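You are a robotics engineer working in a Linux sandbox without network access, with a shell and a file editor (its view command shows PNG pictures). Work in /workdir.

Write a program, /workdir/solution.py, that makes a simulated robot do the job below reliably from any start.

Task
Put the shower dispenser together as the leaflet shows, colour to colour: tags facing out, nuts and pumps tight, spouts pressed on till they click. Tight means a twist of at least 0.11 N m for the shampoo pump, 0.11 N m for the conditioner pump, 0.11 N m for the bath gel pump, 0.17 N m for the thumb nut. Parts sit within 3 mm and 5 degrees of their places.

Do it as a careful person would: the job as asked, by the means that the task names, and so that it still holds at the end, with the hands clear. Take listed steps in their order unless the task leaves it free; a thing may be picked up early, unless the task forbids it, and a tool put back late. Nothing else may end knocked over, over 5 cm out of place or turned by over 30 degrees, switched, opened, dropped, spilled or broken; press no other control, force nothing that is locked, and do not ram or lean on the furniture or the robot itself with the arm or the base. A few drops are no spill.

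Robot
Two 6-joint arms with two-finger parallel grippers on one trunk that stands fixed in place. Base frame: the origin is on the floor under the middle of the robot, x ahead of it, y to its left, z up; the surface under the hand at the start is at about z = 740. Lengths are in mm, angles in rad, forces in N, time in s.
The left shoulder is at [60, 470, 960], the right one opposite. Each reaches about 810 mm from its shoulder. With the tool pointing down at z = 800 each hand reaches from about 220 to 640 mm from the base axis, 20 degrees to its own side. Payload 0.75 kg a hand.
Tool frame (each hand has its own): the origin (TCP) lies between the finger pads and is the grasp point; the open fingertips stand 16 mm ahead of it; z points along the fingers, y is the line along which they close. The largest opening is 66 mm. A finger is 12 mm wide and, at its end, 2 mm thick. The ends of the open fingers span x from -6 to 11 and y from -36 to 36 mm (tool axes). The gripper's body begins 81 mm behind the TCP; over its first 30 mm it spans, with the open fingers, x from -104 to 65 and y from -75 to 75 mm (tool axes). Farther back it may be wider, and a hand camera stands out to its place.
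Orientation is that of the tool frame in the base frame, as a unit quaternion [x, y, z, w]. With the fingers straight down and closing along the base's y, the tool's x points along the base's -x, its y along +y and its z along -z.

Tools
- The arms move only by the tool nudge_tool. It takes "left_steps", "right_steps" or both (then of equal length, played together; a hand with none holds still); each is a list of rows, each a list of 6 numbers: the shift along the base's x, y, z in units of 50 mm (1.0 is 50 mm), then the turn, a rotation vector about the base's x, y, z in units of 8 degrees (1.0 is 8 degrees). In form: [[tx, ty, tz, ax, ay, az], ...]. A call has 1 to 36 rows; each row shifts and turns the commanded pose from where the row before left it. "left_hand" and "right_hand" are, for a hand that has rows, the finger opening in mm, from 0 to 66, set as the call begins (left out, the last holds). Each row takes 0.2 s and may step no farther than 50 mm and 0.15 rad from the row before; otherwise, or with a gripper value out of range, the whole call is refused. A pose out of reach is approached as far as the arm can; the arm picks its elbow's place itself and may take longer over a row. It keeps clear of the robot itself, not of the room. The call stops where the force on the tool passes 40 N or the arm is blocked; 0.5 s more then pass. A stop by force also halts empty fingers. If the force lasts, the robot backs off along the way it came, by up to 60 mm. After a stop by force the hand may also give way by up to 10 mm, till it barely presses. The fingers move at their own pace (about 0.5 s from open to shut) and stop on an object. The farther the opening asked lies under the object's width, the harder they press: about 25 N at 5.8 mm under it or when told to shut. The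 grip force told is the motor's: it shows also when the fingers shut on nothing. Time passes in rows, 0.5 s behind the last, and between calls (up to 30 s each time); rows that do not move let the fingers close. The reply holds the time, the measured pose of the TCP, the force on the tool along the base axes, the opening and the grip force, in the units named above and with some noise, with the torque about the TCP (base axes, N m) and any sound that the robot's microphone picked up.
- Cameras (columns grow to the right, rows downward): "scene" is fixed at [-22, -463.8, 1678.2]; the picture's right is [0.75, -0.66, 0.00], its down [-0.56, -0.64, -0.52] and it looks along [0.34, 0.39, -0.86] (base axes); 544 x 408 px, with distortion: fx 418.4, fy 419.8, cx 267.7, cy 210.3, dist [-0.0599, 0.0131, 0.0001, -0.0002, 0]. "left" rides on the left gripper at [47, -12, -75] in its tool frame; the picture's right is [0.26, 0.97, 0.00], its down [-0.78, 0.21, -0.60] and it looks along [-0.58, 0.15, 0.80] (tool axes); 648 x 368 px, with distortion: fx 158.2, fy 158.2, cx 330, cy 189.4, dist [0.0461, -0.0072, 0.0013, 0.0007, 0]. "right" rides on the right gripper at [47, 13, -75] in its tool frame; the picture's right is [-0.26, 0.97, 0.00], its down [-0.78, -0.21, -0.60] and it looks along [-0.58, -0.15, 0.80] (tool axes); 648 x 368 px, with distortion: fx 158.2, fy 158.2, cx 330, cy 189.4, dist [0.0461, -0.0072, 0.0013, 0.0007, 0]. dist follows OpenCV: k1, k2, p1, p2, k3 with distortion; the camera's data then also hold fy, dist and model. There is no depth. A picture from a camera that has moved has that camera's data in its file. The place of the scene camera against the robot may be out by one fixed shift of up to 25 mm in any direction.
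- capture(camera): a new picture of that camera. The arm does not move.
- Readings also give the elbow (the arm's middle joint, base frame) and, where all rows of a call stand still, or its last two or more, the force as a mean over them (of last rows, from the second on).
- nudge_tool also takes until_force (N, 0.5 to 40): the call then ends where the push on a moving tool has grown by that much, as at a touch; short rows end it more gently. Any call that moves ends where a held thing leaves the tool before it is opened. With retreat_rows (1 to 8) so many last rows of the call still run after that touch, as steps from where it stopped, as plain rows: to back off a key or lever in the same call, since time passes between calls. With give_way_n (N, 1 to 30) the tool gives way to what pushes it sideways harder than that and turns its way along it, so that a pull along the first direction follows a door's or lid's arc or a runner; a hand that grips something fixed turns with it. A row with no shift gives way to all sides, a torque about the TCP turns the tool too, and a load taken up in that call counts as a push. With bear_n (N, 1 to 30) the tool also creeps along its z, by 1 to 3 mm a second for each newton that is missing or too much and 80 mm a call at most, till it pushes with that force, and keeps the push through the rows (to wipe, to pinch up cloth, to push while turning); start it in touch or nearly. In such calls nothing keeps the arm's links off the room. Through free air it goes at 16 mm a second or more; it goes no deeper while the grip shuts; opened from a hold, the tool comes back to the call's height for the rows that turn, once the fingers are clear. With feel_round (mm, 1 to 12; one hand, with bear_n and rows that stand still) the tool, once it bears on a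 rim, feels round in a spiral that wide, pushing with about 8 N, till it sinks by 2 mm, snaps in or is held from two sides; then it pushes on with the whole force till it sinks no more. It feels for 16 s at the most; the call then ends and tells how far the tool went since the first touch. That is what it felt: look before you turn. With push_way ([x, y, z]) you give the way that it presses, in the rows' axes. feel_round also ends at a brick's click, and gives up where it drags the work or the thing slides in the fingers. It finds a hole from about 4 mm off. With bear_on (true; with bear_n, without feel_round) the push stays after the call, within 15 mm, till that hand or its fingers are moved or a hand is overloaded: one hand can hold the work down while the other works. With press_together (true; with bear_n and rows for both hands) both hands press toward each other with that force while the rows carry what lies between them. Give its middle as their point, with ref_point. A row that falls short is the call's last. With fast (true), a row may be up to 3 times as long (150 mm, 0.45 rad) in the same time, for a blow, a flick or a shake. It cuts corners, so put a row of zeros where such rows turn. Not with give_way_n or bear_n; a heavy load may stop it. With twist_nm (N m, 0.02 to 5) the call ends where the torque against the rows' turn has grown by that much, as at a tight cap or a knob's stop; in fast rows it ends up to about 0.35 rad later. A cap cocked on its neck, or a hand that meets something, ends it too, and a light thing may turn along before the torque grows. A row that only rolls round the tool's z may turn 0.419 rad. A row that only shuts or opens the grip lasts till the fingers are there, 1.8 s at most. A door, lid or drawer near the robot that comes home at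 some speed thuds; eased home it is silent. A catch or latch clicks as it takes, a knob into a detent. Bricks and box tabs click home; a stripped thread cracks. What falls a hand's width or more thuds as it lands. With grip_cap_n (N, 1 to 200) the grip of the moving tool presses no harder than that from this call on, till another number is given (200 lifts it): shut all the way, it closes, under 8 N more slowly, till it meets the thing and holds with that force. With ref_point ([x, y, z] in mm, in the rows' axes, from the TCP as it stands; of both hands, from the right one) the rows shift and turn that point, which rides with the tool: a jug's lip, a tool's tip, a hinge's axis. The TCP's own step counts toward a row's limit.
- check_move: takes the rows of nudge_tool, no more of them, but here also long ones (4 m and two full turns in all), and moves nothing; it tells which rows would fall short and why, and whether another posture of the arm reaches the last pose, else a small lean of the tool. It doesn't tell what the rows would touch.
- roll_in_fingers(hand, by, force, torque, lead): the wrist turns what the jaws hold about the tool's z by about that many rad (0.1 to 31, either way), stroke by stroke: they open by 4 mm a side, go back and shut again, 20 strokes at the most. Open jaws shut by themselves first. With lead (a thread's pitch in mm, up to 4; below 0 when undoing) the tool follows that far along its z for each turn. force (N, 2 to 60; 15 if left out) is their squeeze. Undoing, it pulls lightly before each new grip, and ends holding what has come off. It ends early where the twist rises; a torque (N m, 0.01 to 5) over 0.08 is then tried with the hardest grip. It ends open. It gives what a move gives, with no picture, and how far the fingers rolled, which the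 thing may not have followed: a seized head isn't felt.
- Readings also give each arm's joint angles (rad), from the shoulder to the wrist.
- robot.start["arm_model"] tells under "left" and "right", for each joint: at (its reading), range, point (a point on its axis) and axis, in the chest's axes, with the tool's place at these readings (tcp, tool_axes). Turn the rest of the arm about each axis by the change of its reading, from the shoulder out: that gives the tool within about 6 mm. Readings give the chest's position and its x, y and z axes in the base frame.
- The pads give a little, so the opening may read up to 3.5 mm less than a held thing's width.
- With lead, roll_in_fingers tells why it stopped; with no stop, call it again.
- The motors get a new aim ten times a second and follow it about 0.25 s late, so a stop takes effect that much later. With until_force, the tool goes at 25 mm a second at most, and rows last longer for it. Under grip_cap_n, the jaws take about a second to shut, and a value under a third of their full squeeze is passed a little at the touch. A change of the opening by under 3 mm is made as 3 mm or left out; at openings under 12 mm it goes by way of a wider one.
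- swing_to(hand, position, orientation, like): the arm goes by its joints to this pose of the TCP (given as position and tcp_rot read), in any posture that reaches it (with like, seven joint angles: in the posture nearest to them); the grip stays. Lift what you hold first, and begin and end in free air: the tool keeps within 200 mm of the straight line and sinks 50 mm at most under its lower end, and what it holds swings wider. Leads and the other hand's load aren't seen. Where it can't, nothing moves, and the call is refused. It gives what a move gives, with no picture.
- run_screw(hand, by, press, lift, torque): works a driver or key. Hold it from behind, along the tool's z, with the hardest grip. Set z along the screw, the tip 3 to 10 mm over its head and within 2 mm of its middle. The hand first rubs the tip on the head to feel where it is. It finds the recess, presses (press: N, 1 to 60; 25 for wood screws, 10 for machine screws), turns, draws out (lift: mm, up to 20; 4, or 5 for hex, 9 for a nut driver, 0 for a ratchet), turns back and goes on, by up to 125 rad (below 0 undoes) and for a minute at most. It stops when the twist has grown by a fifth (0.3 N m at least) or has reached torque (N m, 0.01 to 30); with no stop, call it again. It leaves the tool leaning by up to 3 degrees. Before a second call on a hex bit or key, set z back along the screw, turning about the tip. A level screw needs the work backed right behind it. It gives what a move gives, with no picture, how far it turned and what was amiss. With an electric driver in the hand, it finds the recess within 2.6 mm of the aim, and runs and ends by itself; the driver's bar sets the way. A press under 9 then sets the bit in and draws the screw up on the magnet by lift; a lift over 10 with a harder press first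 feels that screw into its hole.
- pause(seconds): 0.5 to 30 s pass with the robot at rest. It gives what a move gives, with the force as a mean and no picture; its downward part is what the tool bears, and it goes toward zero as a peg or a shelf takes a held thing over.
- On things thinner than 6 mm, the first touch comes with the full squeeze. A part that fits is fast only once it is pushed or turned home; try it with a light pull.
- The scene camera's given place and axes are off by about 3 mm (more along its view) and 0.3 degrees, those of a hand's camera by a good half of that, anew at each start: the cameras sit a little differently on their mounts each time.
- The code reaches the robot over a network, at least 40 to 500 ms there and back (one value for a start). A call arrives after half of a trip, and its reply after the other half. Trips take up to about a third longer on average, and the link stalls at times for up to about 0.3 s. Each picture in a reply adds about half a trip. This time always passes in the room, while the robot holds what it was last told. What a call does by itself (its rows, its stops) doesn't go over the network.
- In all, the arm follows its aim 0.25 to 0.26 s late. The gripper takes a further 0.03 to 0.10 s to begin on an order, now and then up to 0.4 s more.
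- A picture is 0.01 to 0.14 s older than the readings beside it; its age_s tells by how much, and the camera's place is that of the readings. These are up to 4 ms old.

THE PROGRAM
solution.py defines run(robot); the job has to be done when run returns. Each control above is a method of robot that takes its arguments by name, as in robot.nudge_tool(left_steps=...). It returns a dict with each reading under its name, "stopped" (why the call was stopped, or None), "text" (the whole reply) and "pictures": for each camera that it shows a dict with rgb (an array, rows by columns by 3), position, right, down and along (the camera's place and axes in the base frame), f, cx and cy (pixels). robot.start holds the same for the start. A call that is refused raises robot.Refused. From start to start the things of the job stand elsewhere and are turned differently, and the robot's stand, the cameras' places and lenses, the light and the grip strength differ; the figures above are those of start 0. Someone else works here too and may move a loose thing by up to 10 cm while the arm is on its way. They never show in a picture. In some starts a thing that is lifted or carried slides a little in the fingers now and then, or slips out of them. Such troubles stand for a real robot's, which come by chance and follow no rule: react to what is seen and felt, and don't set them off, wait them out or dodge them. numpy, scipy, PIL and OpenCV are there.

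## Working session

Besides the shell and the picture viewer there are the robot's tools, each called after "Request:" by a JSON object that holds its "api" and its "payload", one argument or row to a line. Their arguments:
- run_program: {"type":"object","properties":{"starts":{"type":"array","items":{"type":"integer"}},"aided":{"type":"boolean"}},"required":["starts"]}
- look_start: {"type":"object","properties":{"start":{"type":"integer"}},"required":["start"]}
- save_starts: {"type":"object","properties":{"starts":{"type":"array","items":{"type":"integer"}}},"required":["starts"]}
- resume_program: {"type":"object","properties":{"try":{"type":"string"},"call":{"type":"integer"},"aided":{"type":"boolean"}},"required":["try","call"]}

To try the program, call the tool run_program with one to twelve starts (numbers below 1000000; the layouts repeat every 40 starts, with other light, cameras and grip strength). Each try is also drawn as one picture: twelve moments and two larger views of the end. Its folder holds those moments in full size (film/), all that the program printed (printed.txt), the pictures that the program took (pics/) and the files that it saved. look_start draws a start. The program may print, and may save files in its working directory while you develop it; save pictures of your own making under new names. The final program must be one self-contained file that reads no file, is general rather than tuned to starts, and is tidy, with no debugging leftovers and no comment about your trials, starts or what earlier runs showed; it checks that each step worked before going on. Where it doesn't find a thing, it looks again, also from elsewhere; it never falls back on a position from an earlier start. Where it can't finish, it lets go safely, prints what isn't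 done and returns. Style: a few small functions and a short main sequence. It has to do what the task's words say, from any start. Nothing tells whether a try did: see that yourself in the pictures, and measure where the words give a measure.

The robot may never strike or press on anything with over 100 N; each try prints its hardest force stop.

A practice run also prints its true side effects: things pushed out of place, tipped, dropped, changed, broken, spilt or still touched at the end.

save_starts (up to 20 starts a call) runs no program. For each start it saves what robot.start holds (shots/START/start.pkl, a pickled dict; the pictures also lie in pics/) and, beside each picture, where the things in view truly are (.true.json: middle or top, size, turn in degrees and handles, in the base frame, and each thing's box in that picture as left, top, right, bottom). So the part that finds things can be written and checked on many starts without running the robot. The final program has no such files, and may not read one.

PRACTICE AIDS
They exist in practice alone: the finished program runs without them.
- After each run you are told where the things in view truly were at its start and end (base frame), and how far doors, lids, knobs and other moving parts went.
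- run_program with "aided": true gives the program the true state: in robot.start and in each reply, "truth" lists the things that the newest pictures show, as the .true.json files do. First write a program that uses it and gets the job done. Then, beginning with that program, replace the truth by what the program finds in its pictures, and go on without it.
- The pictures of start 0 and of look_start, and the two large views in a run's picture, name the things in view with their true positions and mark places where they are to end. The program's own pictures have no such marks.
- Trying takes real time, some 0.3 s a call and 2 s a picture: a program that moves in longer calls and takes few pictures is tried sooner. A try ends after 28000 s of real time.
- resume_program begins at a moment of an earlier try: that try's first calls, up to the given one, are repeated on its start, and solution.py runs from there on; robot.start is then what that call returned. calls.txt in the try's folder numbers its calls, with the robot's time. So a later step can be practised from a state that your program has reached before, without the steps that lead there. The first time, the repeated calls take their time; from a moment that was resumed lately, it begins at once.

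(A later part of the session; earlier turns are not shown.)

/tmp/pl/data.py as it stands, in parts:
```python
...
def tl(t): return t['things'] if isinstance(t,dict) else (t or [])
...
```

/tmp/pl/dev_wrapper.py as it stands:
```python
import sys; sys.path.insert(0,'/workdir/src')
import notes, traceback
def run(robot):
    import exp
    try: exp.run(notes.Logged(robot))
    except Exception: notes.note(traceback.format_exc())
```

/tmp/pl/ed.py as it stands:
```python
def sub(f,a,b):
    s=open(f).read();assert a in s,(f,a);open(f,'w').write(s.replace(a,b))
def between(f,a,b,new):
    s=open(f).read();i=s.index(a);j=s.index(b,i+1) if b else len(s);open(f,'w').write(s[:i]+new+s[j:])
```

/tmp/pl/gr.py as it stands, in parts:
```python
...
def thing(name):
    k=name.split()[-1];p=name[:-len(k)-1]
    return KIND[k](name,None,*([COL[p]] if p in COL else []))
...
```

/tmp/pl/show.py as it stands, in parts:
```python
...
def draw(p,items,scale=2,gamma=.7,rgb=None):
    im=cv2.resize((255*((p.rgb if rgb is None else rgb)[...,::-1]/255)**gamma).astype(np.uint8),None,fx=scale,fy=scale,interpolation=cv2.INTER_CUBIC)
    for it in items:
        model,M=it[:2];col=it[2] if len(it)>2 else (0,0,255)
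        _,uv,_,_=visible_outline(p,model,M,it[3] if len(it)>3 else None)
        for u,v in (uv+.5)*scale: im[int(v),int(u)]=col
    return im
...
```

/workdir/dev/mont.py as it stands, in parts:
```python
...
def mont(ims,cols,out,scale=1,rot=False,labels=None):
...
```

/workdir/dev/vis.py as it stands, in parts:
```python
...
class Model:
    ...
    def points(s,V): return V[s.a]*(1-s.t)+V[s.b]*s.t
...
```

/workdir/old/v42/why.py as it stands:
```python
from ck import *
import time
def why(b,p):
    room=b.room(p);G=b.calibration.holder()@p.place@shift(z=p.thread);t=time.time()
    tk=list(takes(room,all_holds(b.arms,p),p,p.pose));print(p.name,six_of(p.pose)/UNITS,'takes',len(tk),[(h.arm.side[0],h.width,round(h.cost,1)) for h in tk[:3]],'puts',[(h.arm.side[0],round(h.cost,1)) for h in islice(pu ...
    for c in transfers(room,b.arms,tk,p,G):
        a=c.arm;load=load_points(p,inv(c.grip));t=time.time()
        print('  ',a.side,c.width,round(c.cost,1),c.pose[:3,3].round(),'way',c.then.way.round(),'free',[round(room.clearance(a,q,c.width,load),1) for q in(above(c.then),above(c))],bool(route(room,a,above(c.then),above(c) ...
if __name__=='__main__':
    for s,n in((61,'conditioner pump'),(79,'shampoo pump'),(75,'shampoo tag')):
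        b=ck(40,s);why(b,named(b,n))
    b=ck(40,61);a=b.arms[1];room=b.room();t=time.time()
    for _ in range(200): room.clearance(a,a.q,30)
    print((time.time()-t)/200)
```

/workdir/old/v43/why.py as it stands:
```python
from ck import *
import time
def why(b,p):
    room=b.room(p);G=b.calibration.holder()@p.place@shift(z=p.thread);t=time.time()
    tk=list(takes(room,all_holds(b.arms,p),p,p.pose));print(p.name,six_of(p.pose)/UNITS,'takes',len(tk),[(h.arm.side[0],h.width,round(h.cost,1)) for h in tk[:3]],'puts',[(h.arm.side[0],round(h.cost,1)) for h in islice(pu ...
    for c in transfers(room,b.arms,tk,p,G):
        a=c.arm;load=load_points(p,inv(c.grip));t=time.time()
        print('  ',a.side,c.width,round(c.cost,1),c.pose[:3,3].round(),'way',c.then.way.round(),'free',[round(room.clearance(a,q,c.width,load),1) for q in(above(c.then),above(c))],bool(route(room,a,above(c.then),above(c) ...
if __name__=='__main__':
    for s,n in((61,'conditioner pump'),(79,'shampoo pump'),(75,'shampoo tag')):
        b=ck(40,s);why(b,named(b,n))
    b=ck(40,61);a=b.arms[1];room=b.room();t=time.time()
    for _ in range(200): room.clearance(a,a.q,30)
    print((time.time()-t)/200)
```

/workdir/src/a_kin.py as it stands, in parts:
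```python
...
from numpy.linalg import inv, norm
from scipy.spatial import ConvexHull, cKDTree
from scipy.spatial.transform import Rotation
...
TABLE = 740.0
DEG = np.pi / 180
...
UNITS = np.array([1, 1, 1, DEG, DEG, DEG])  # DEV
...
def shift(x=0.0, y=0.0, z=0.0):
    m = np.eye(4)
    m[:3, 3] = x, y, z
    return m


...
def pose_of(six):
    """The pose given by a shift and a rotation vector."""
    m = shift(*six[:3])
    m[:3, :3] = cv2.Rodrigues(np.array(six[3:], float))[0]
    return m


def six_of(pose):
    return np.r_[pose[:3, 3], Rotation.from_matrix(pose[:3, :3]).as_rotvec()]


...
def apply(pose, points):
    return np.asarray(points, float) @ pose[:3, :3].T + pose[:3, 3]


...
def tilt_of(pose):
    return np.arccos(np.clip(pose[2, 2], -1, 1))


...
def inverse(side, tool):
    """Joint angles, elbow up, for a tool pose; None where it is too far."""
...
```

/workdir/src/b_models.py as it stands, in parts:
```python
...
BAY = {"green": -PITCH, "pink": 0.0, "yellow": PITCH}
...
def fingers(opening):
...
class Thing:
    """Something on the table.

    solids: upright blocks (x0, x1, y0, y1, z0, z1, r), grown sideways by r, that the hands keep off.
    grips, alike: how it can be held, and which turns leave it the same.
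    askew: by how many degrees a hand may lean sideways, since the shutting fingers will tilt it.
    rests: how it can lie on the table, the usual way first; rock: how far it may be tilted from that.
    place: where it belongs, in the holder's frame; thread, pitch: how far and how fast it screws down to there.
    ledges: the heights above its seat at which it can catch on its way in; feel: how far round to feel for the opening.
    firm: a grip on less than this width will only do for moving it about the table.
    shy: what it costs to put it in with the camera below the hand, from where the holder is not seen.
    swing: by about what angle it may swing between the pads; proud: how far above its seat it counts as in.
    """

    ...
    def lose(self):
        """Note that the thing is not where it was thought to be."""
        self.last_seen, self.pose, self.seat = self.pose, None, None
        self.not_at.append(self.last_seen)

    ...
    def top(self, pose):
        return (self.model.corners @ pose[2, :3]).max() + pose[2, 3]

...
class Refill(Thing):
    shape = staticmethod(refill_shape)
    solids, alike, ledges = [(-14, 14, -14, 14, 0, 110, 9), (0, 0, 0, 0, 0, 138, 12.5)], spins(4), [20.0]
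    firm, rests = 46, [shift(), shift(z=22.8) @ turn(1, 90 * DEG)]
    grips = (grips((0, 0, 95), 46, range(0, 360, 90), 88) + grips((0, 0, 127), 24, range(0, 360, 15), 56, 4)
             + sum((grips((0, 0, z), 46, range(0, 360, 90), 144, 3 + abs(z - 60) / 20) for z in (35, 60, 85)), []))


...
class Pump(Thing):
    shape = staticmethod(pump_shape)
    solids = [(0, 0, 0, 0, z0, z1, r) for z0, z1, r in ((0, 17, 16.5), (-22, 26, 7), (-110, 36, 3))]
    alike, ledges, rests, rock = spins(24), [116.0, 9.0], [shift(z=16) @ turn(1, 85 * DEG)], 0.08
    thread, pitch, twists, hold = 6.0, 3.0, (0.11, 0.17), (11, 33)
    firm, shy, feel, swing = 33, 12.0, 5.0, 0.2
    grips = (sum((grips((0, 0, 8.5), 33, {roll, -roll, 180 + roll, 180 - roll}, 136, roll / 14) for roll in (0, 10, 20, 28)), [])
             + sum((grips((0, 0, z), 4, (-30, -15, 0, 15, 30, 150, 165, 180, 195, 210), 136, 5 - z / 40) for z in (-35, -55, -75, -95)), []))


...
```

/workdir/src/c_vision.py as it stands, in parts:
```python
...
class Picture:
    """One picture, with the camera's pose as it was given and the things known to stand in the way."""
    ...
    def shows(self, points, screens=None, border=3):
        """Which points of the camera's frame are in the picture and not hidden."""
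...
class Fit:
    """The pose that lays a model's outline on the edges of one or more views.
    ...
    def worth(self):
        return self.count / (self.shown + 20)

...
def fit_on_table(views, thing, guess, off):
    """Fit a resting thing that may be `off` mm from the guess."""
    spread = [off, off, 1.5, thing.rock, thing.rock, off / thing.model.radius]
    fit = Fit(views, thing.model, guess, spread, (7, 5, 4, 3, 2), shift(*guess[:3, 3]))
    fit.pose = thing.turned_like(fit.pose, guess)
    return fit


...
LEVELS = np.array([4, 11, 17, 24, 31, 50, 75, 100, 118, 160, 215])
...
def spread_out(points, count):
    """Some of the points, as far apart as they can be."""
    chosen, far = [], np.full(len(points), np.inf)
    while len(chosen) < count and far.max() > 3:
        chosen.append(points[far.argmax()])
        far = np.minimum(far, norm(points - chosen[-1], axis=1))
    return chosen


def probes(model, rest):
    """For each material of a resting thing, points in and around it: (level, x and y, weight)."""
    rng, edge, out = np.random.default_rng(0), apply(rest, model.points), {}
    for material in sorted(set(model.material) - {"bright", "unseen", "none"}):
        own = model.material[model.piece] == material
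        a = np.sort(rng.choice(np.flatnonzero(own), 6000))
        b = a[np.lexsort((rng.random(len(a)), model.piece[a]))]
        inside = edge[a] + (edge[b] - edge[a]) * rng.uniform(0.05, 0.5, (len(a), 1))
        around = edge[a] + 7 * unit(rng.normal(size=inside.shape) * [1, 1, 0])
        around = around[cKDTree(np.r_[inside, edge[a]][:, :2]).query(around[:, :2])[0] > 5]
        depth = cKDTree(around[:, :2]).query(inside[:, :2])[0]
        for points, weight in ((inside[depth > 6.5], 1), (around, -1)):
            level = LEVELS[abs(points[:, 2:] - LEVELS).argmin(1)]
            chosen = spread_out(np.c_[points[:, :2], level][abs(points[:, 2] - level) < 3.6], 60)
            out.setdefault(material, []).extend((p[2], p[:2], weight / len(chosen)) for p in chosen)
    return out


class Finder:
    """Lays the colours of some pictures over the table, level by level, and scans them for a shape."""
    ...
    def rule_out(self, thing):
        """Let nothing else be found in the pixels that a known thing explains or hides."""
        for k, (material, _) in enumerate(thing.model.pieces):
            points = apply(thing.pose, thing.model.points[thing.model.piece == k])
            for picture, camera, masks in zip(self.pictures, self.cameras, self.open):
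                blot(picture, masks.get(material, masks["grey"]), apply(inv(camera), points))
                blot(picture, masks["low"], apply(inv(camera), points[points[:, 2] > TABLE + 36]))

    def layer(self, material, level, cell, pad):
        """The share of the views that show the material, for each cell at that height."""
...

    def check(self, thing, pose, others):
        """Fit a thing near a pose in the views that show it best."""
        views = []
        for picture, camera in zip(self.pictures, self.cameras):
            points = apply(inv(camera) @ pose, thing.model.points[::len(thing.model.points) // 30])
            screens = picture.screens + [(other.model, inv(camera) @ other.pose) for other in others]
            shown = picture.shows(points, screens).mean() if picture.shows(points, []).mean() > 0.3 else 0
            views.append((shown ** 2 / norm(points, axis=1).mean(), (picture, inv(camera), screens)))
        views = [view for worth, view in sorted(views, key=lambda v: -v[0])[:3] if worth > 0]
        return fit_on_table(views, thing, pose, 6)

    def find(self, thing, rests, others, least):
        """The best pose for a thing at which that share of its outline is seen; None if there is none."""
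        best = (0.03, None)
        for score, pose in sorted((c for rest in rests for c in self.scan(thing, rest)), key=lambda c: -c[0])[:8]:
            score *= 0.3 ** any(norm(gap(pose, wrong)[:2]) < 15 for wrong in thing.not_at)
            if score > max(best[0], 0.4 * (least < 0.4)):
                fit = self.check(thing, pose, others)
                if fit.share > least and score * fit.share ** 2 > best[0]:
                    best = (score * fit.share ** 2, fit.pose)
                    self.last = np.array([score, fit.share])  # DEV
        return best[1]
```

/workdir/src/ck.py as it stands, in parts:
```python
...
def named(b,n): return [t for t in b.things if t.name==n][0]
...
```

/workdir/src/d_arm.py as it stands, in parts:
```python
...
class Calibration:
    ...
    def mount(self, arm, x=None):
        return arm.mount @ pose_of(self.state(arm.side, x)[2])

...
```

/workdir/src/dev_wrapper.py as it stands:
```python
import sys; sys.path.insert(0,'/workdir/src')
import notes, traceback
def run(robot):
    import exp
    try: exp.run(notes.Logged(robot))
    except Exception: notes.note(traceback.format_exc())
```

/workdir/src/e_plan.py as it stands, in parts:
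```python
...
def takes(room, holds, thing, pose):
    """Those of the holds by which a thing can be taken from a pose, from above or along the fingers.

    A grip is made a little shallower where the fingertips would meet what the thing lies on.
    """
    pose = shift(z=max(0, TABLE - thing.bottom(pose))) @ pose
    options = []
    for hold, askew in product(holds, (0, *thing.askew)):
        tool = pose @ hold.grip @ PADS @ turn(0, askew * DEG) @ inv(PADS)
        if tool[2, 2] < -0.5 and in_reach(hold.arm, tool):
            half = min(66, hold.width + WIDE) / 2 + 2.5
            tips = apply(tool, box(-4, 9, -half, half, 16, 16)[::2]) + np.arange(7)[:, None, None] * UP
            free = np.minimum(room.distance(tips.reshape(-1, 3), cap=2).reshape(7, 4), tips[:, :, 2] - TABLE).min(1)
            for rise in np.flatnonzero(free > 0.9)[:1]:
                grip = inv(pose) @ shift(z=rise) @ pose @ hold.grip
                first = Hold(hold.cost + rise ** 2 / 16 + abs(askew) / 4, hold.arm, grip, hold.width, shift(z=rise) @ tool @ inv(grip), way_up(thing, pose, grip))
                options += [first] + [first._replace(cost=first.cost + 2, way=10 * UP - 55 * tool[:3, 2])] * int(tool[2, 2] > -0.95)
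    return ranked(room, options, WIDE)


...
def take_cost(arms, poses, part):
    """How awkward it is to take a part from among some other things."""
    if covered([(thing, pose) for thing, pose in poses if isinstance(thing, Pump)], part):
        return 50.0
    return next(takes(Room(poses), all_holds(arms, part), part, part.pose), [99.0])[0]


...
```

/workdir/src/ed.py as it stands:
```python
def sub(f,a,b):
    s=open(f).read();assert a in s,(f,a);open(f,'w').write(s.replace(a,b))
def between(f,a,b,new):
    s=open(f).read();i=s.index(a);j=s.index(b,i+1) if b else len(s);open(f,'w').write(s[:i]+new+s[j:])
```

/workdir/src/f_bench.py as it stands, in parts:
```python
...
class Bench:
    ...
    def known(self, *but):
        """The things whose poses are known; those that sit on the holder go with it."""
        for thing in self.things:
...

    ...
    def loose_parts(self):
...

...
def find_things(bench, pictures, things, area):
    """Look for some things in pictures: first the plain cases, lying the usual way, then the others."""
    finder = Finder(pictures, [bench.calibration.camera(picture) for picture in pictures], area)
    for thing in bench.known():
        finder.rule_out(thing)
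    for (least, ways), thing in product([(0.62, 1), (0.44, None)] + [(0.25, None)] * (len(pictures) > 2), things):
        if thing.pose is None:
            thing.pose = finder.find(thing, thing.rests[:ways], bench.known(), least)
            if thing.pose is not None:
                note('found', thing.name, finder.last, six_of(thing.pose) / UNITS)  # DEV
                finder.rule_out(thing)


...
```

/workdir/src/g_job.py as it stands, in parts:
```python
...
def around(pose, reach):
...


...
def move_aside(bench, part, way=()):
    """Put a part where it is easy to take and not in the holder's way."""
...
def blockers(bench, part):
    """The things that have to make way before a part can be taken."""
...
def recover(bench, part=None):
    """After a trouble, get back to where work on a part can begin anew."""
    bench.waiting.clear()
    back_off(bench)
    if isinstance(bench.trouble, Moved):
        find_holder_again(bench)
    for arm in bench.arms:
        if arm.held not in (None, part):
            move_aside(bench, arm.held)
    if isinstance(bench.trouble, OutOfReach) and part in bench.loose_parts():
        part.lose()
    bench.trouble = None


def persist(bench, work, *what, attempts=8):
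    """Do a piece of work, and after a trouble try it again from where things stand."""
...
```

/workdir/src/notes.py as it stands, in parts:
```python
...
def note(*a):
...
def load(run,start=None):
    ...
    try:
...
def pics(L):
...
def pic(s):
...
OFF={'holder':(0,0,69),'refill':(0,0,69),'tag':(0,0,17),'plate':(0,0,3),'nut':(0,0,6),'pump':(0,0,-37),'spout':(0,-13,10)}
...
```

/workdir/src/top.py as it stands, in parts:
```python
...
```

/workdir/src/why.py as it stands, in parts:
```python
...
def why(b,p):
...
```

```bash
cd /workdir/src; export OMP_NUM_THREADS=1; cat > e.py <<'E'
from ed import *
sub('e_plan.py',"product(holds, (0, *thing.askew)):","product(holds, (0, *thing.askew) if thing.top(pose) < TABLE + 90 else [0]):")
sub('b_models.py',"    firm, rests = 46, [shift(),","    firm, askew, rests = 46, (-24, -12, 12, 24), [shift(),")
sub('b_models.py',"a hand may lean sideways, since the shutting fingers will tilt it.","a hand may lean sideways while it lies low, since the shutting fingers will tilt it.")
sub('a_kin.py',"from scipy.spatial import","from scipy.ndimage import gaussian_filter, map_coordinates\nfrom scipy.spatial import")
between('c_vision.py',"    def check(self, thing, pose, others):","    def find(self",'''    def best_views(self, points, others):
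        """The views that show some points best."""
        views = []
        for picture, camera in zip(self.pictures, self.cameras):
            seen = apply(inv(camera), points[::len(points) // 30])
            screens = picture.screens + [(other.model, inv(camera) @ other.pose) for other in others]
            shown = picture.shows(seen, screens).mean() if picture.shows(seen, []).mean() > 0.3 else 0
            views.append((shown ** 2 / norm(seen, axis=1).mean(), (picture, inv(camera), screens)))
        return [view for worth, view in sorted(views, key=lambda v: -v[0])[:3] if worth > 0]

''')
sub('c_vision.py',"self.check(thing, pose, others)","fit_on_table(self.best_views(apply(pose, thing.model.points), others), thing, pose, 6)")
open('c_vision.py','a').write('''
    def find_propped(self, thing, others):
        """The pose of a coloured part that lies any way up, on or against other things; None if there is none."""
        model, cell, rng, fits = thing.model, 3.0, np.random.default_rng(0), []
        space = np.stack([self.layer(model.material[0], z, cell, 0) for z in np.arange(0, 230, cell)], -1)
        corner, body = np.array([self.area[0], self.area[2], TABLE]), model.points[model.material[model.piece] == model.material[0]]
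        core, turns = 0.85 * (rng.choice(body, 90) - body.mean(0)), Rotation.random(1500, 0)
        blobs = gaussian_filter(space, np.median(core.std(0)) / cell, mode="constant")
        for _ in range(3):
            peak = np.array(np.unravel_index(blobs.argmax(), blobs.shape))
            views = self.best_views(corner + cell * peak + core / 2, others) if blobs.max() > 0.03 else []
            blobs[tuple(slice(max(0, k - 12), k + 12) for k in peak)] = 0
            spots, cores = np.tile(peak * 1.0, (1500, 1)), core @ turns.inv().as_matrix() / cell
            for step in (2, 2, 1.5, 1.5, 1, 1, 1, 0.5, 0.5, 0.5):
                trials = np.array([spots, spots + step * rng.normal(size=spots.shape)])
                score = map_coordinates(space, np.moveaxis(trials[:, :, None] + cores, -1, 0), order=0).mean(2)
                spots = trials[score.argmax(0), range(1500)]
            for k in np.argsort(-score.max(0))[:120 * bool(views)]:
                about = shift(*corner + cell * spots[k])
                guess = about @ pose_of([0, 0, 0, *turns[k].as_rotvec()]) @ shift(*-body.mean(0))
                fits.append(Fit(views, model, guess, [5, 5, 5, 0.3, 0.3, 0.3], (7, 7, 5, 4, 3, 2), about))
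        best = max(fits, key=Fit.worth, default=None)
        if best: note('propped', thing.name, best.share, best.count, six_of(best.pose) / UNITS)  # DEV
        return best.pose if best and best.worth() > 0.4 else None
''')
E
python3 e.py; for s in 102 107 109 103; do grep -E "TROUBLE" ../runs/045_start$s/notes.txt | head -4 | cut -c1-100; done
cat > t_pr.py <<'E'
# t_pr.py RUN START CALL name p0 p1: find_propped on logged pictures
from stock import *
from show import mont,draw
run,s,n,name=sys.argv[1:5];b=pickle.load(open(glob.glob(f'/workdir/runs/0{run}_start{s}/?k_{n}.pkl')[0],'rb'))[0];P=notes.pics(notes.load(run,s));out=[]
t=named(b,name);t.pose=t.seat=None
for r in P[int(sys.argv[5]):int(sys.argv[6])+1]:
    p=Picture(notes.pic(r));a=[a for a in b.arms if a.side==r['cam']][0];p.arm=a;p.q=inverse(a.side,p.given@inv(a.mount))
    p.screens=[(fingers(round(r['r'][a.side+'_gripper_width'])),inv(b.calibration.mount(a)))];out.append(p)
    for x in tl(r['truth']):
        if x['name']==name: T=x
print(T['centre'],T['tilt']);t0=time.time()
f=Finder(out,list(map(b.calibration.camera,out)),around(shift(*T['centre'])@shift(40,40),170))
for o in b.known(): f.rule_out(o)
pose=f.find_propped(t,b.known());print(time.time()-t0,None if pose is None else (apply(pose,notes.OFF[name.split()[-1]]),tilt_of(pose)/DEG))
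V=f.best_views(np.array(T['centre'])+np.random.randn(60,3)*15,b.known())
mont([draw(v[0],[] if pose is None else [(t.model,v[1]@pose,(0,0,255),v[2])],1) for v in V],3,'/workdir/view/a.png',.8,True,list('123'))
E
```

```text
[584 t1122 p109] TROUBLE the bath gel pump has tipped over in the fingers
[628 t1242 p116] TROUBLE the bath gel pump does not sit right
[715 t1412 p155] TROUBLE the bath gel pump is not to be seen
[885 t1734 p233] TROUBLE the bath gel pump is not to be seen
[704 t1538 p111] TROUBLE the right arm was stopped: stopped in row 1 (right hand): the held thing le
[789 t1708 p150] TROUBLE the shampoo pump is not to be seen
[875 t1879 p189] TROUBLE the shampoo pump is not to be seen
[961 t2051 p228] TROUBLE the shampoo pump is not to be seen
[124 t245 p35] TROUBLE the right arm was stopped: stopped in row 3 (right hand): the arm was blocked
[128 t250 p36] TROUBLE the holder is not where it was
[557 t977 p104] TROUBLE the shampoo pump does not sit right
[644 t1133 p143] TROUBLE the shampoo pump is not to be seen
[125 t318 p33] TROUBLE the bath gel tag does not go in
[266 t607 p92] TROUBLE no hand can move the bath gel tag
[391 t831 p150] TROUBLE the bath gel tag is not to be seen
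[438 t907 p171] TROUBLE no hand can move the bath gel tag
```

```bash
cd /workdir/src; export OMP_NUM_THREADS=1; cat > tpr.sh <<'E'
i=0
while read a; do eval python3 t_pr.py $a; cp ../view/a.png /tmp/m$i.png; i=$((i+1)); done <<X
45 102 628 "'bath gel pump'" 113 131
45 107 704 "'shampoo pump'" 112 126
45 109 557 "'shampoo pump'" 101 119
45 106 180 "'conditioner refill'" 52 66
45 103 266 "'bath gel tag'" 87 95
X
python3 -c "
import cv2,numpy as np
cv2.imwrite('/workdir/view/a.png',np.vstack([cv2.imread(f'/tmp/m{i}.png') for i in range($i)]))"
E
bash tpr.sh
```

```text
Traceback (most recent call last):
  File "/workdir/src/t_pr.py", line 5, in <module>
    t=named(b,name);t.pose=t.seat=None
  File "/workdir/src/ck.py", line 6, in named
    def named(b,n): return [t for t in b.things if t.name==n][0]
                           ~~~~~~~~~~~~~~~~~~~~~~~~~~~~~~~~~~^^^
IndexError: list index out of range
Traceback (most recent call last):
  File "/workdir/src/t_pr.py", line 5, in <module>
    t=named(b,name);t.pose=t.seat=None
  File "/workdir/src/ck.py", line 6, in named
    def named(b,n): return [t for t in b.things if t.name==n][0]
                           ~~~~~~~~~~~~~~~~~~~~~~~~~~~~~~~~~~^^^
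IndexError: list index out of range
Traceback (most recent call last):
  File "/workdir/src/t_pr.py", line 5, in <module>
    t=named(b,name);t.pose=t.seat=None
  File "/workdir/src/ck.py", line 6, in named
    def named(b,n): return [t for t in b.things if t.name==n][0]
                           ~~~~~~~~~~~~~~~~~~~~~~~~~~~~~~~~~~^^^
IndexError: list index out of range
Traceback (most recent call last):
  File "/workdir/src/t_pr.py", line 5, in <module>
    t=named(b,name);t.pose=t.seat=None
  File "/workdir/src/ck.py", line 6, in named
    def named(b,n): return [t for t in b.things if t.name==n][0]
                           ~~~~~~~~~~~~~~~~~~~~~~~~~~~~~~~~~~^^^
IndexError: list index out of range
Traceback (most recent call last):
  File "/workdir/src/t_pr.py", line 5, in <module>
    t=named(b,name);t.pose=t.seat=None
  File "/workdir/src/ck.py", line 6, in named
    def named(b,n): return [t for t in b.things if t.name==n][0]
                           ~~~~~~~~~~~~~~~~~~~~~~~~~~~~~~~~~~^^^
IndexError: list index out of range
```

View /workdir/view/a.png

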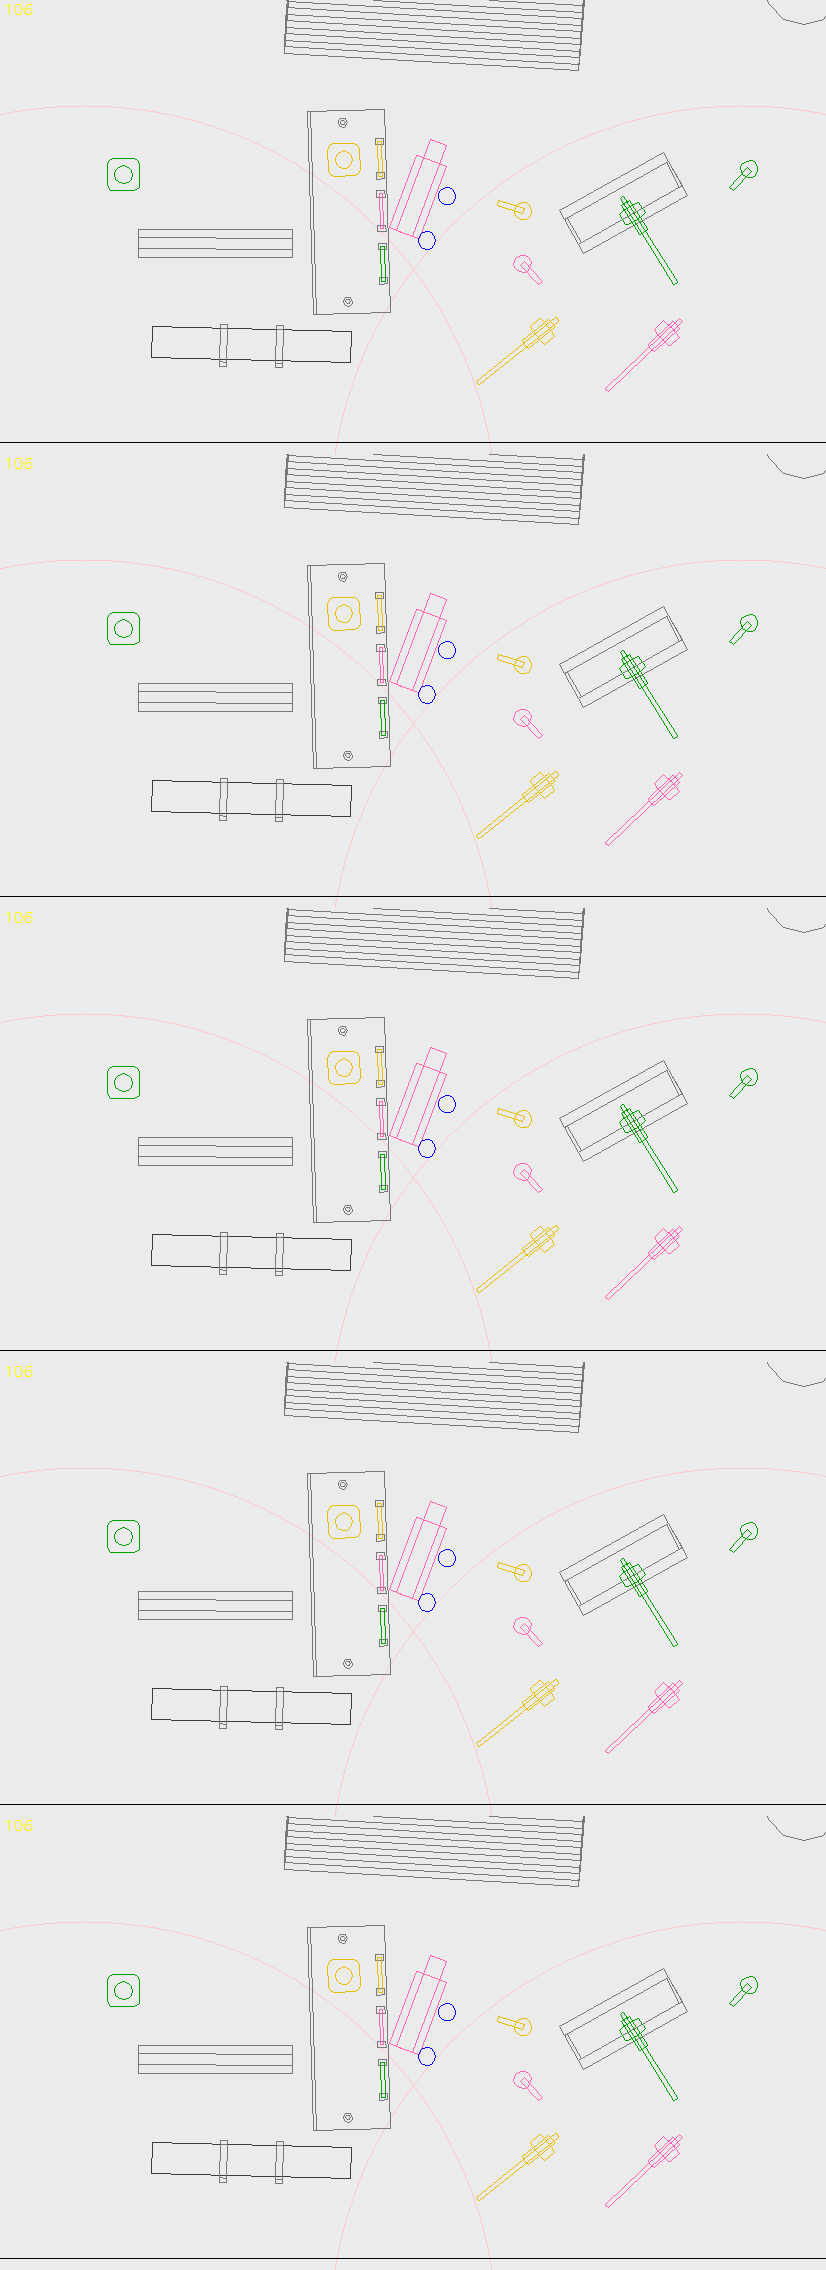

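```bash
cd /workdir/src; export OMP_NUM_THREADS=1; sed -i "s/\"'/'/; s/'\"/'/" tpr.sh; bash tpr.sh
```

```text
[280.0, 20.0, 811.0] 32
propped bath gel pump 0.68 381 [255.27  22.23 843.79  22.6  -25.93 -64.33]
31.222543954849243 (array([274.99,  24.99, 812.6 ]), np.float64(32.55073389268182))
[372.0, 2.0, 903.0] 51
propped shampoo pump 0.69 520 [397.51  16.18 926.76  21.8   52.16  86.18]
31.017605781555176 (array([371.24,   4.61, 903.41]), np.float64(50.86440658973501))
[449.0, 33.0, 848.0] 6
propped shampoo pump 0.64 187 [454.61  37.38 885.94   2.54   4.98 170.9 ]
25.974708557128906 (array([453.35,  35.33, 849.02]), np.float64(3.7383223204515663))
[525.0, 50.0, 805.0] 71
propped conditioner refill 0.70 287 [489.46 107.92 781.31  29.27  68.95 -62.77]
24.0483078956604 (array([522.64,  51.98, 804.32]), np.float64(70.51350790058946))
[187.0, -88.0, 764.0] 75
propped bath gel tag 0.52 60 [ 256.94 -157.87  902.98  -70.97 -131.16  -68.16]
10.796042203903198 (array([ 259.18, -144.75,  892.4 ]), np.float64(128.47910385047527))
```

```bash
cd /workdir/src; export OMP_NUM_THREADS=1; cat > e.py <<'E'
from ed import *
sub('c_vision.py',"far.max() > 3","far.max(initial=0) > 3")
sub('c_vision.py',"    for material in sorted(set(model.material)","    levels = LEVELS + max(0, edge[:, 2].min() // 15 * 15)\n    for material in sorted(set(model.material)")
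sub('c_vision.py',"level = LEVELS[abs(points[:, 2:] - LEVELS).argmin(1)]","level = levels[abs(points[:, 2:] - levels).argmin(1)]")
sub('c_vision.py',"best and best.worth() > 0.4 else","best and best.worth() > 0.47 else")
sub('f_bench.py',"""        if thing.pose is None:
            thing.pose = finder.find(thing, thing.rests[:ways], bench.known(), least)
            if thing.pose is not None:
                note('found', thing.name, finder.last, six_of(thing.pose) / UNITS)  # DEV
                finder.rule_out(thing)
""","""        if thing.pose is None and least < 0.4 and thing.last_seen is not None and thing.model.material[0] in BAY:
            thing.pose = finder.find_propped(thing, bench.known())
        if thing.pose is None:
            thing.pose = finder.find(thing, thing.rests[:ways], bench.known(), least)
            if thing.pose is not None:
                note('found', thing.name, finder.last, six_of(thing.pose) / UNITS)  # DEV
                finder.rule_out(thing)
""")
E
python3 e.py; cat par.sh dry.py | head -50; time ./par.sh dry.py 22 27 29 23 1 11 13 24
```

```text
#!/bin/bash
# par.sh script args...: runs the script on each arg, two at a time
export OMP_NUM_THREADS=1 OPENBLAS_NUM_THREADS=1
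s=$1; shift; printf '%s\n' "$@" | xargs -P2 -n1 python3 /workdir/src/$s 2>&1 | tee /tmp/par_out | grep -v "^    " | awk "!s[\$0]++" | sort -n -s
# dry.py layouts: runs the job's logic with the hands' work faked
from fake import *
import g_job,f_bench,time,traceback
out=[]
def follow(s,path,push=None,opening=None,**k):
    s.q=path[-1]
    if opening: s.opening=opening
Arm.follow=follow;Arm.look=lambda s:None;Arm.hold=lambda s,t,i=None:s.__dict__.update(held=t,in_hand=i)
for n in('locate','read_tag','check_seat','check_holder','checkpoint'): setattr(g_job,n,lambda *a:None)
g_job.look_at=lambda *a:[]
def nm(p): return p.name[0]+type(p).__name__[:2]
def pick_up(b,t,h): a=h.arm;a.q=above(h);a.opening=h.width-1.5;a.hold(t,inv(h.grip));t.pose=None;out.append(f' {nm(t)}{a.side[0].upper()}{"t"*(h.width==4)}{h.cost:.0f}')
def put_in(b,a,g):
    p=a.held;travel(b,a,a.joints(shift(*way_up(p,g,inv(a.in_hand),p.ledges))@g@inv(a.in_hand)));l=leaning(g@inv(a.in_hand))/1.2/DEG;p.seat=inv(b.calibration.holder())@g;a.hold(None)
    if l>25 and not isinstance(p,Pump): out.append(f'/{l:.0f}')
    elif out[-1][0]==' ' and out[-1][5:].isdigit() and int(out[-1][5:])<6: out.pop()
def put_down(b,a,s):
    p=a.held;travel(b,a,a.joints(shift(*way_up(p,s,inv(a.in_hand)))@shift(z=-SET_DOWN)@s@inv(a.in_hand)));p.pose=shift(z=-SET_DOWN)@s;a.hold(None);out.append('>')
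def screw_tight(b,p):
    w=best_stroke(b.room(p),b.arms,p,b.calibration.holder()@p.place);p.seat=p.place
    if not w[0]: raise OutOfReach('turn')
    l=leaning(w[2])/1.2/DEG
    if l>13: out.append(f' [{nm(p)}{l:.0f}:{w[3]-w[4]:.1f}]')
def drag(b,t,h,way):
    travel(b,h.arm,above(h),min(66,h.width+WIDE));h.arm.q=h.arm.joints(shift(*h.way)@way[-1]@h.grip);t.pose=way[-1];g=six_of(way[-1])/UNITS;out.append(f' {t.name.upper()[:4]}({g[0]:.0f},{g[1]:.0f},{g[5]:.0f})')
    if t is b.holder: b.calibration.loosen_holder(0,t.pose)
def install(b,p):
    try:
        g_job.bring(b,p)
        if p.thread: screw_tight(b,p)
    except Trouble as t:
        out.append(f' !!{t}');pickle.dump((b,None),open(f'/tmp/fail_{S}_{nm(p)}.pkl','wb'));b.waiting=[]
        for a in b.arms: a.hold(None);a.q=home(a)
    p.seat=p.place;p.done=True
for f in(pick_up,put_in,put_down,screw_tight,drag,install): setattr(g_job,f.__name__,f)
if __name__=='__main__':
  for S in map(int,sys.argv[1:]):
    notes.STATE['f']=open(f'/tmp/dry{S}.txt','w');b=bench_of(S,S//40);out.clear();b.edge=max(185,b.plate.pose[0,3]-70);t0=time.time()
    try: g_job.make_room(b)
    except Trouble as t: out.append(f' !!{t}');pickle.dump((b,None),open(f'/tmp/fail_{S}_room.pkl','wb'));b.waiting=[]
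    out.append(' |');t1=time.time();pickle.dump((b,None),open(f'/tmp/room_{S}.pkl','wb'))
    for step in b.steps:
        while p:=next_part(b,step): install(b,p)
    try: g_job.put_stand_back(b)
    except Trouble as t: out.append(f' !!{t}')
    print(S,''.join(out),' ;',round(t1-t0),round(time.time()-t1),flush=True)
1  HOLD(364,-13,93) | lPlL6> lPlL7 cPuRt8> bSpR11 sSpR6  ; 6 31
11  HOLD(414,48,-89) sPuRt19> tNuL16> | tNuR9/48 sPuR6 cPuL7  ; 24 23
13  sSpL3> HOLD(428,110,179) | PUMP(490,-226,92) tNuR9> [tNu36:2.4] bPuR15 cSpR5/40 bSpR7>  ; 11 41
22  cPuR2> | lPlL6> lPlL6 tNuL9 sPuR7> sSpR9/48 cSpR2>  ; 9 34
23  | bTaL3> cTaL4> lPlL6> lPlL7 bPuRt10>  ; 4 33
24  | bTaL2> bReL3/48 cPuR13 bPuR5> bPuR6 sSpR5>  ; 4 36
27  HOLD(456,86,-1) | tNuL7/32 [tNu36:1.8] [bPu24:2.4] sPuR11> cSpR5/40 sSpR7  ; 5 27
29  cSpR5> tNuR3> tNuR3> HOLD(466,29,-99) HOLD(448,46,-104) | bReL2/32 !!no hand can move the thumb nut sPuR6 sSpR2> sSpL8/40 cSpR9/32  ; 39 32
real	3m13.745s
user	6m3.905s
sys	0m0.572s
```

```bash
cd /workdir/src; export OMP_NUM_THREADS=1; sed -i 's/firm, shy, feel, swing = 33, 12.0/firm, shy, feel, swing = 33, 25.0/' b_models.py; grep -E "chose|blocked|early|remote" /tmp/dry29.txt | cut -c1-110 | head -24; python3 - <<'E'
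from why import *
from top import top,mont
b=pickle.load(open('/tmp/fail_29_tNu.pkl','rb'))[0]
for p in b.steps[3]:
    if p.pose is not None and not p.done: why(b,p);print('blockers',[t.name for t in blockers(b,p)],'alone',take_cost(b.arms,[],p))
mont([top(b.known(),.7)],1,'/workdir/view/a.png',1,True,['29'])
E
```

```text
[0 t0 p-1] remoteness 82.87 21.41
[0 t0 p-1] chose conditioner spout right 7.26 24 [ 390.75 -340.75  746.5 ] 16.00 0
[0 t0 p-1] chose thumb nut right 6.62 24 [ 365.  -245.   746.5] 0.00 0
[0 t0 p-1] chose thumb nut right 6.66 24 [ 435.  -525.   746.5] 0.00 0
[0 t0 p-1] remoteness 7.67 5.54
[0 t0 p-1] remoteness 1.60 8.15
[0 t0 p-1] chose bath gel tag left 1.45 5 [385.23 -15.57 748.  ] 0.00 0
[0 t0 p-1] chose conditioner tag left 1.87 5 [403.51  57.16 748.  ] 0.00 0
[0 t0 p-1] chose shampoo tag left 1.73 5 [421.8 129.9 748. ] 0.00 0
[0 t0 p-1] chose bath gel refill left 2.53 46 [434.98 -28.08 748.  ] 32.00 0
[0 t0 p-1] chose conditioner refill left 2.47 46 [453.27  44.66 748.  ] 16.00 0
[0 t0 p-1] chose shampoo refill left 2.16 46 [471.55 117.4  748.  ] 16.00 0
[0 t0 p-1] chose lock plate left 2.79 44 [453.27  44.66 861.5 ] 8.00 0
[0 t0 p-1] chose thumb nut right 2.07 24 [422.06 -79.48 873.5 ] 0.00 0
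[0 t0 p-1] chose shampoo pump right 6.33 33 [471.55 117.4  878.  ] 72.00 0
[0 t0 p-1] chose conditioner pump right 6.91 33 [453.27  44.66 878.  ] 80.00 0
[0 t0 p-1] chose bath gel pump right 3.69 33 [434.98 -28.08 878.  ] 64.00 0
[0 t0 p-1] chose shampoo spout right 11.41 24 [ 365.   -153.08  746.5 ] 8.00 0
[0 t0 p-1] chose shampoo spout left 5.93 24 [471.55 117.4  898.  ] 40.00 0
[0 t0 p-1] chose conditioner spout right 6.61 24 [453.27  44.66 898.  ] 32.00 0
[0 t0 p-1] chose bath gel spout right 2.78 24 [434.98 -28.08 898.  ] 8.00 0
thumb nut [ 365. -245.  740.    0.    0.  180.] takes 594 [('r', 24, np.float64(1.6)), ('r', 24, np.float64(1.6)), ('r', 24, np.float64(1.6))] puts [('l', np.float64(0.5)), ('l', np.float64(0.5)), ('l', np.float64(0.5))] 1.2
blockers [] alone 1.5816614953629002
thumb nut [ 435. -525.  740.   -0.   -0. -140.] takes 699 [('r', 24, np.float64(1.6)), ('r', 24, np.float64(1.6)), ('r', 24, np.float64(1.6))] puts [('r', np.float64(0.4)), ('r', np.float64(0.4)), ('r', np.float64(0.4))] 0.9
   right 24 2.1 [422. -79. 874.] way [ 0.  0. 39.] free [np.float64(30.0), np.float64(30.0)] True True 0.2
   right 24 2.1 [422. -79. 874.] way [ 0.  0. 39.] free [np.float64(30.0), np.float64(30.0)] True True 0.1
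   right 24 2.1 [422. -79. 874.] way [ 0.  0. 39.] free [np.float64(30.0), np.float64(30.0)] True True 0.1
   right 24 2.1 [422. -79. 874.] way [ 0.  0. 39.] free [np.float64(30.0), np.float64(30.0)] True True 0.1
   right 24 2.1 [422. -79. 874.] way [ 0.  0. 39.] free [np.float64(30.0), np.float64(30.0)] True True 0.1
   right 24 2.1 [422. -79. 874.] way [ 0.  0. 39.] free [np.float64(30.0), np.float64(30.0)] True True 0.1
blockers [] alone 1.589584966722496
```

View /workdir/view/a.png

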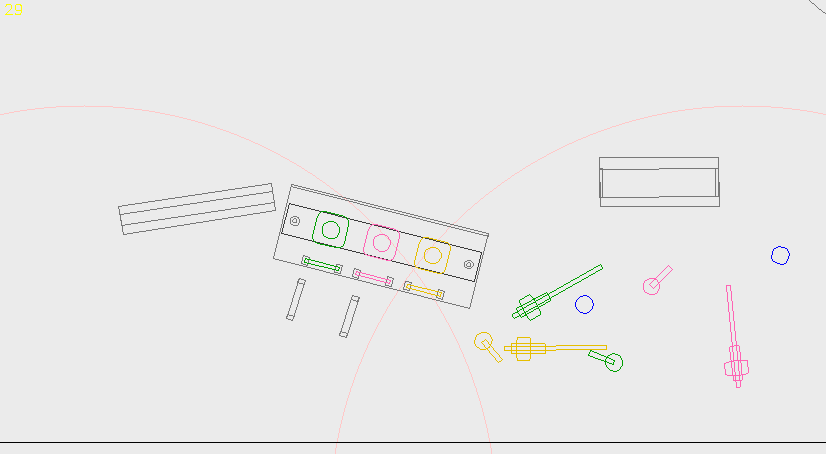

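```bash
cd /workdir/src; export OMP_NUM_THREADS=1; for d in ../runs/045_start*; do echo -n "$(basename $d) $(grep -m1 ' edge ' $d/notes.txt | awk '{print $5}') $(grep -m1 'found lock plate' $d/notes.txt | sed -E 's/.*\] \[ *([0-9]+).*/\1/'); "; done; cat fake.py; python3 - <<'E'
from why import *
b=pickle.load(open('/tmp/fail_29_tNu.pkl','rb'))[0];print(b.edge)
for e in (260,240,220):
    b.edge=e;why(b,b.steps[3][0])
E
```

```text
045_start101 190.00 280; 045_start102 170.00 190; 045_start103 160.00 228; 045_start104 190.00 274; 045_start105 290.00 390; 045_start106 235.00 305; 045_start107 190.00 265; 045_start108 190.00 247; 045_start109 240.00 358; 045_start41 175.00 204; 045_start91 240.00 331; 045_start93 235.00 321; # a bench with the poses of a layout and the calibration of some run
from ck import *
from t_plan import layout
CK=[f for d in sorted(glob.glob('/workdir/runs/04[01]_start*')) for f in cks(d.split('/')[-1][:3],d.split('start')[-1])[:1]]
def bench_of(s,k=0):
    old=pickle.load(open(CK[(s*7+k*3)%len(CK)],'rb'))[0];H,steps,th=layout(s%40)
    class R: pass
    init=Arm.__init__;Arm.__init__=lambda *a:None;b=Bench(None);Arm.__init__=init
    b.arms,b.calibration=old.arms,old.calibration
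    for a in b.arms: a.q=home(a);a.parked=True;a.opening=66
    b.calibration.loosen_holder(0,H.pose);b.holder.seat=np.eye(4);P=[(t.name,t.pose) for t in th]
    for t in b.things[1:]:
        x=[p for p in P if p[0]==t.name.replace('plate rest','rest')][0];P=[p for p in P if p is not x];t.pose=x[1]
    b.known();return b
290.0
thumb nut [ 365. -245.  740.    0.    0.  180.] takes 594 [('r', 24, np.float64(1.6)), ('r', 24, np.float64(1.6)), ('r', 24, np.float64(1.6))] puts [('l', np.float64(0.5)), ('l', np.float64(0.5)), ('l', np.float64(0.5))] 1.3
   right 24 7.4 [330.  35. 746.] way [ 0.  0. 39.] free [np.float64(30.0), np.float64(30.0)] True True 0.2
   right 24 7.5 [330.   0. 746.] way [ 0.  0. 38.] free [np.float64(30.0), np.float64(30.0)] True True 0.2
   right 24 7.9 [330. -35. 746.] way [ 0.  0. 38.] free [np.float64(30.0), np.float64(26.1)] True True 0.2
thumb nut [ 365. -245.  740.    0.    0.  180.] takes 594 [('r', 24, np.float64(1.6)), ('r', 24, np.float64(1.6)), ('r', 24, np.float64(1.6))] puts [('l', np.float64(0.5)), ('l', np.float64(0.5)), ('l', np.float64(0.5))] 1.2
   right 24 7.1 [295. -35. 746.] way [ 0.  0. 39.] free [np.float64(30.0), np.float64(30.0)] True True 0.1
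   right 24 7.1 [295.   0. 746.] way [ 0.  0. 39.] free [np.float64(30.0), np.float64(30.0)] True True 0.2
   right 24 7.1 [295.  35. 746.] way [ 0.  0. 39.] free [np.float64(30.0), np.float64(30.0)] True True 0.2
   right 24 7.4 [330.  35. 746.] way [ 0.  0. 39.] free [np.float64(30.0), np.float64(30.0)] True True 0.2
   right 24 7.5 [330.   0. 746.] way [ 0.  0. 38.] free [np.float64(30.0), np.float64(30.0)] True True 0.2
   right 24 7.6 [295.  70. 746.] way [ 0.  0. 38.] free [np.float64(30.0), np.float64(30.0)] True True 0.2
thumb nut [ 365. -245.  740.    0.    0.  180.] takes 594 [('r', 24, np.float64(1.6)), ('r', 24, np.float64(1.6)), ('r', 24, np.float64(1.6))] puts [('l', np.float64(0.5)), ('l', np.float64(0.5)), ('l', np.float64(0.5))] 1.2
   right 24 7.1 [295. -35. 746.] way [ 0.  0. 39.] free [np.float64(30.0), np.float64(30.0)] True True 0.1
   right 24 7.1 [295.   0. 746.] way [ 0.  0. 39.] free [np.float64(30.0), np.float64(30.0)] True True 0.2
   right 24 7.1 [295.  35. 746.] way [ 0.  0. 39.] free [np.float64(30.0), np.float64(30.0)] True True 0.2
   right 24 7.4 [330.  35. 746.] way [ 0.  0. 39.] free [np.float64(30.0), np.float64(30.0)] True True 0.2
   right 24 7.5 [330.   0. 746.] way [ 0.  0. 38.] free [np.float64(30.0), np.float64(30.0)] True True 0.2
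   right 24 7.6 [295.  70. 746.] way [ 0.  0. 38.] free [np.float64(30.0), np.float64(30.0)] True True 0.2
```

```bash
cd /workdir/src; export OMP_NUM_THREADS=1; cat > e.py <<'E'
from ed import *
sub('g_job.py',"""    if isinstance(bench.trouble, OutOfReach) and part in bench.loose_parts():
        part.lose()
""","""    if isinstance(bench.trouble, OutOfReach) and part in bench.loose_parts():
        for other in [other for other in bench.loose_parts() if other is not part and abs(other.pose[1, 3]) < 180][:2]:
            with suppress(OutOfReach):
                move_aside(bench, other)
        part.lose()
""")
E
python3 e.py; mkdir -p ../old/v46; cp [a-h]_*.py ../old/v46; cat cfg.json; cmp dev_wrapper.py ../solution.py; python3 -c "import g_job"
```

```text
{}
```

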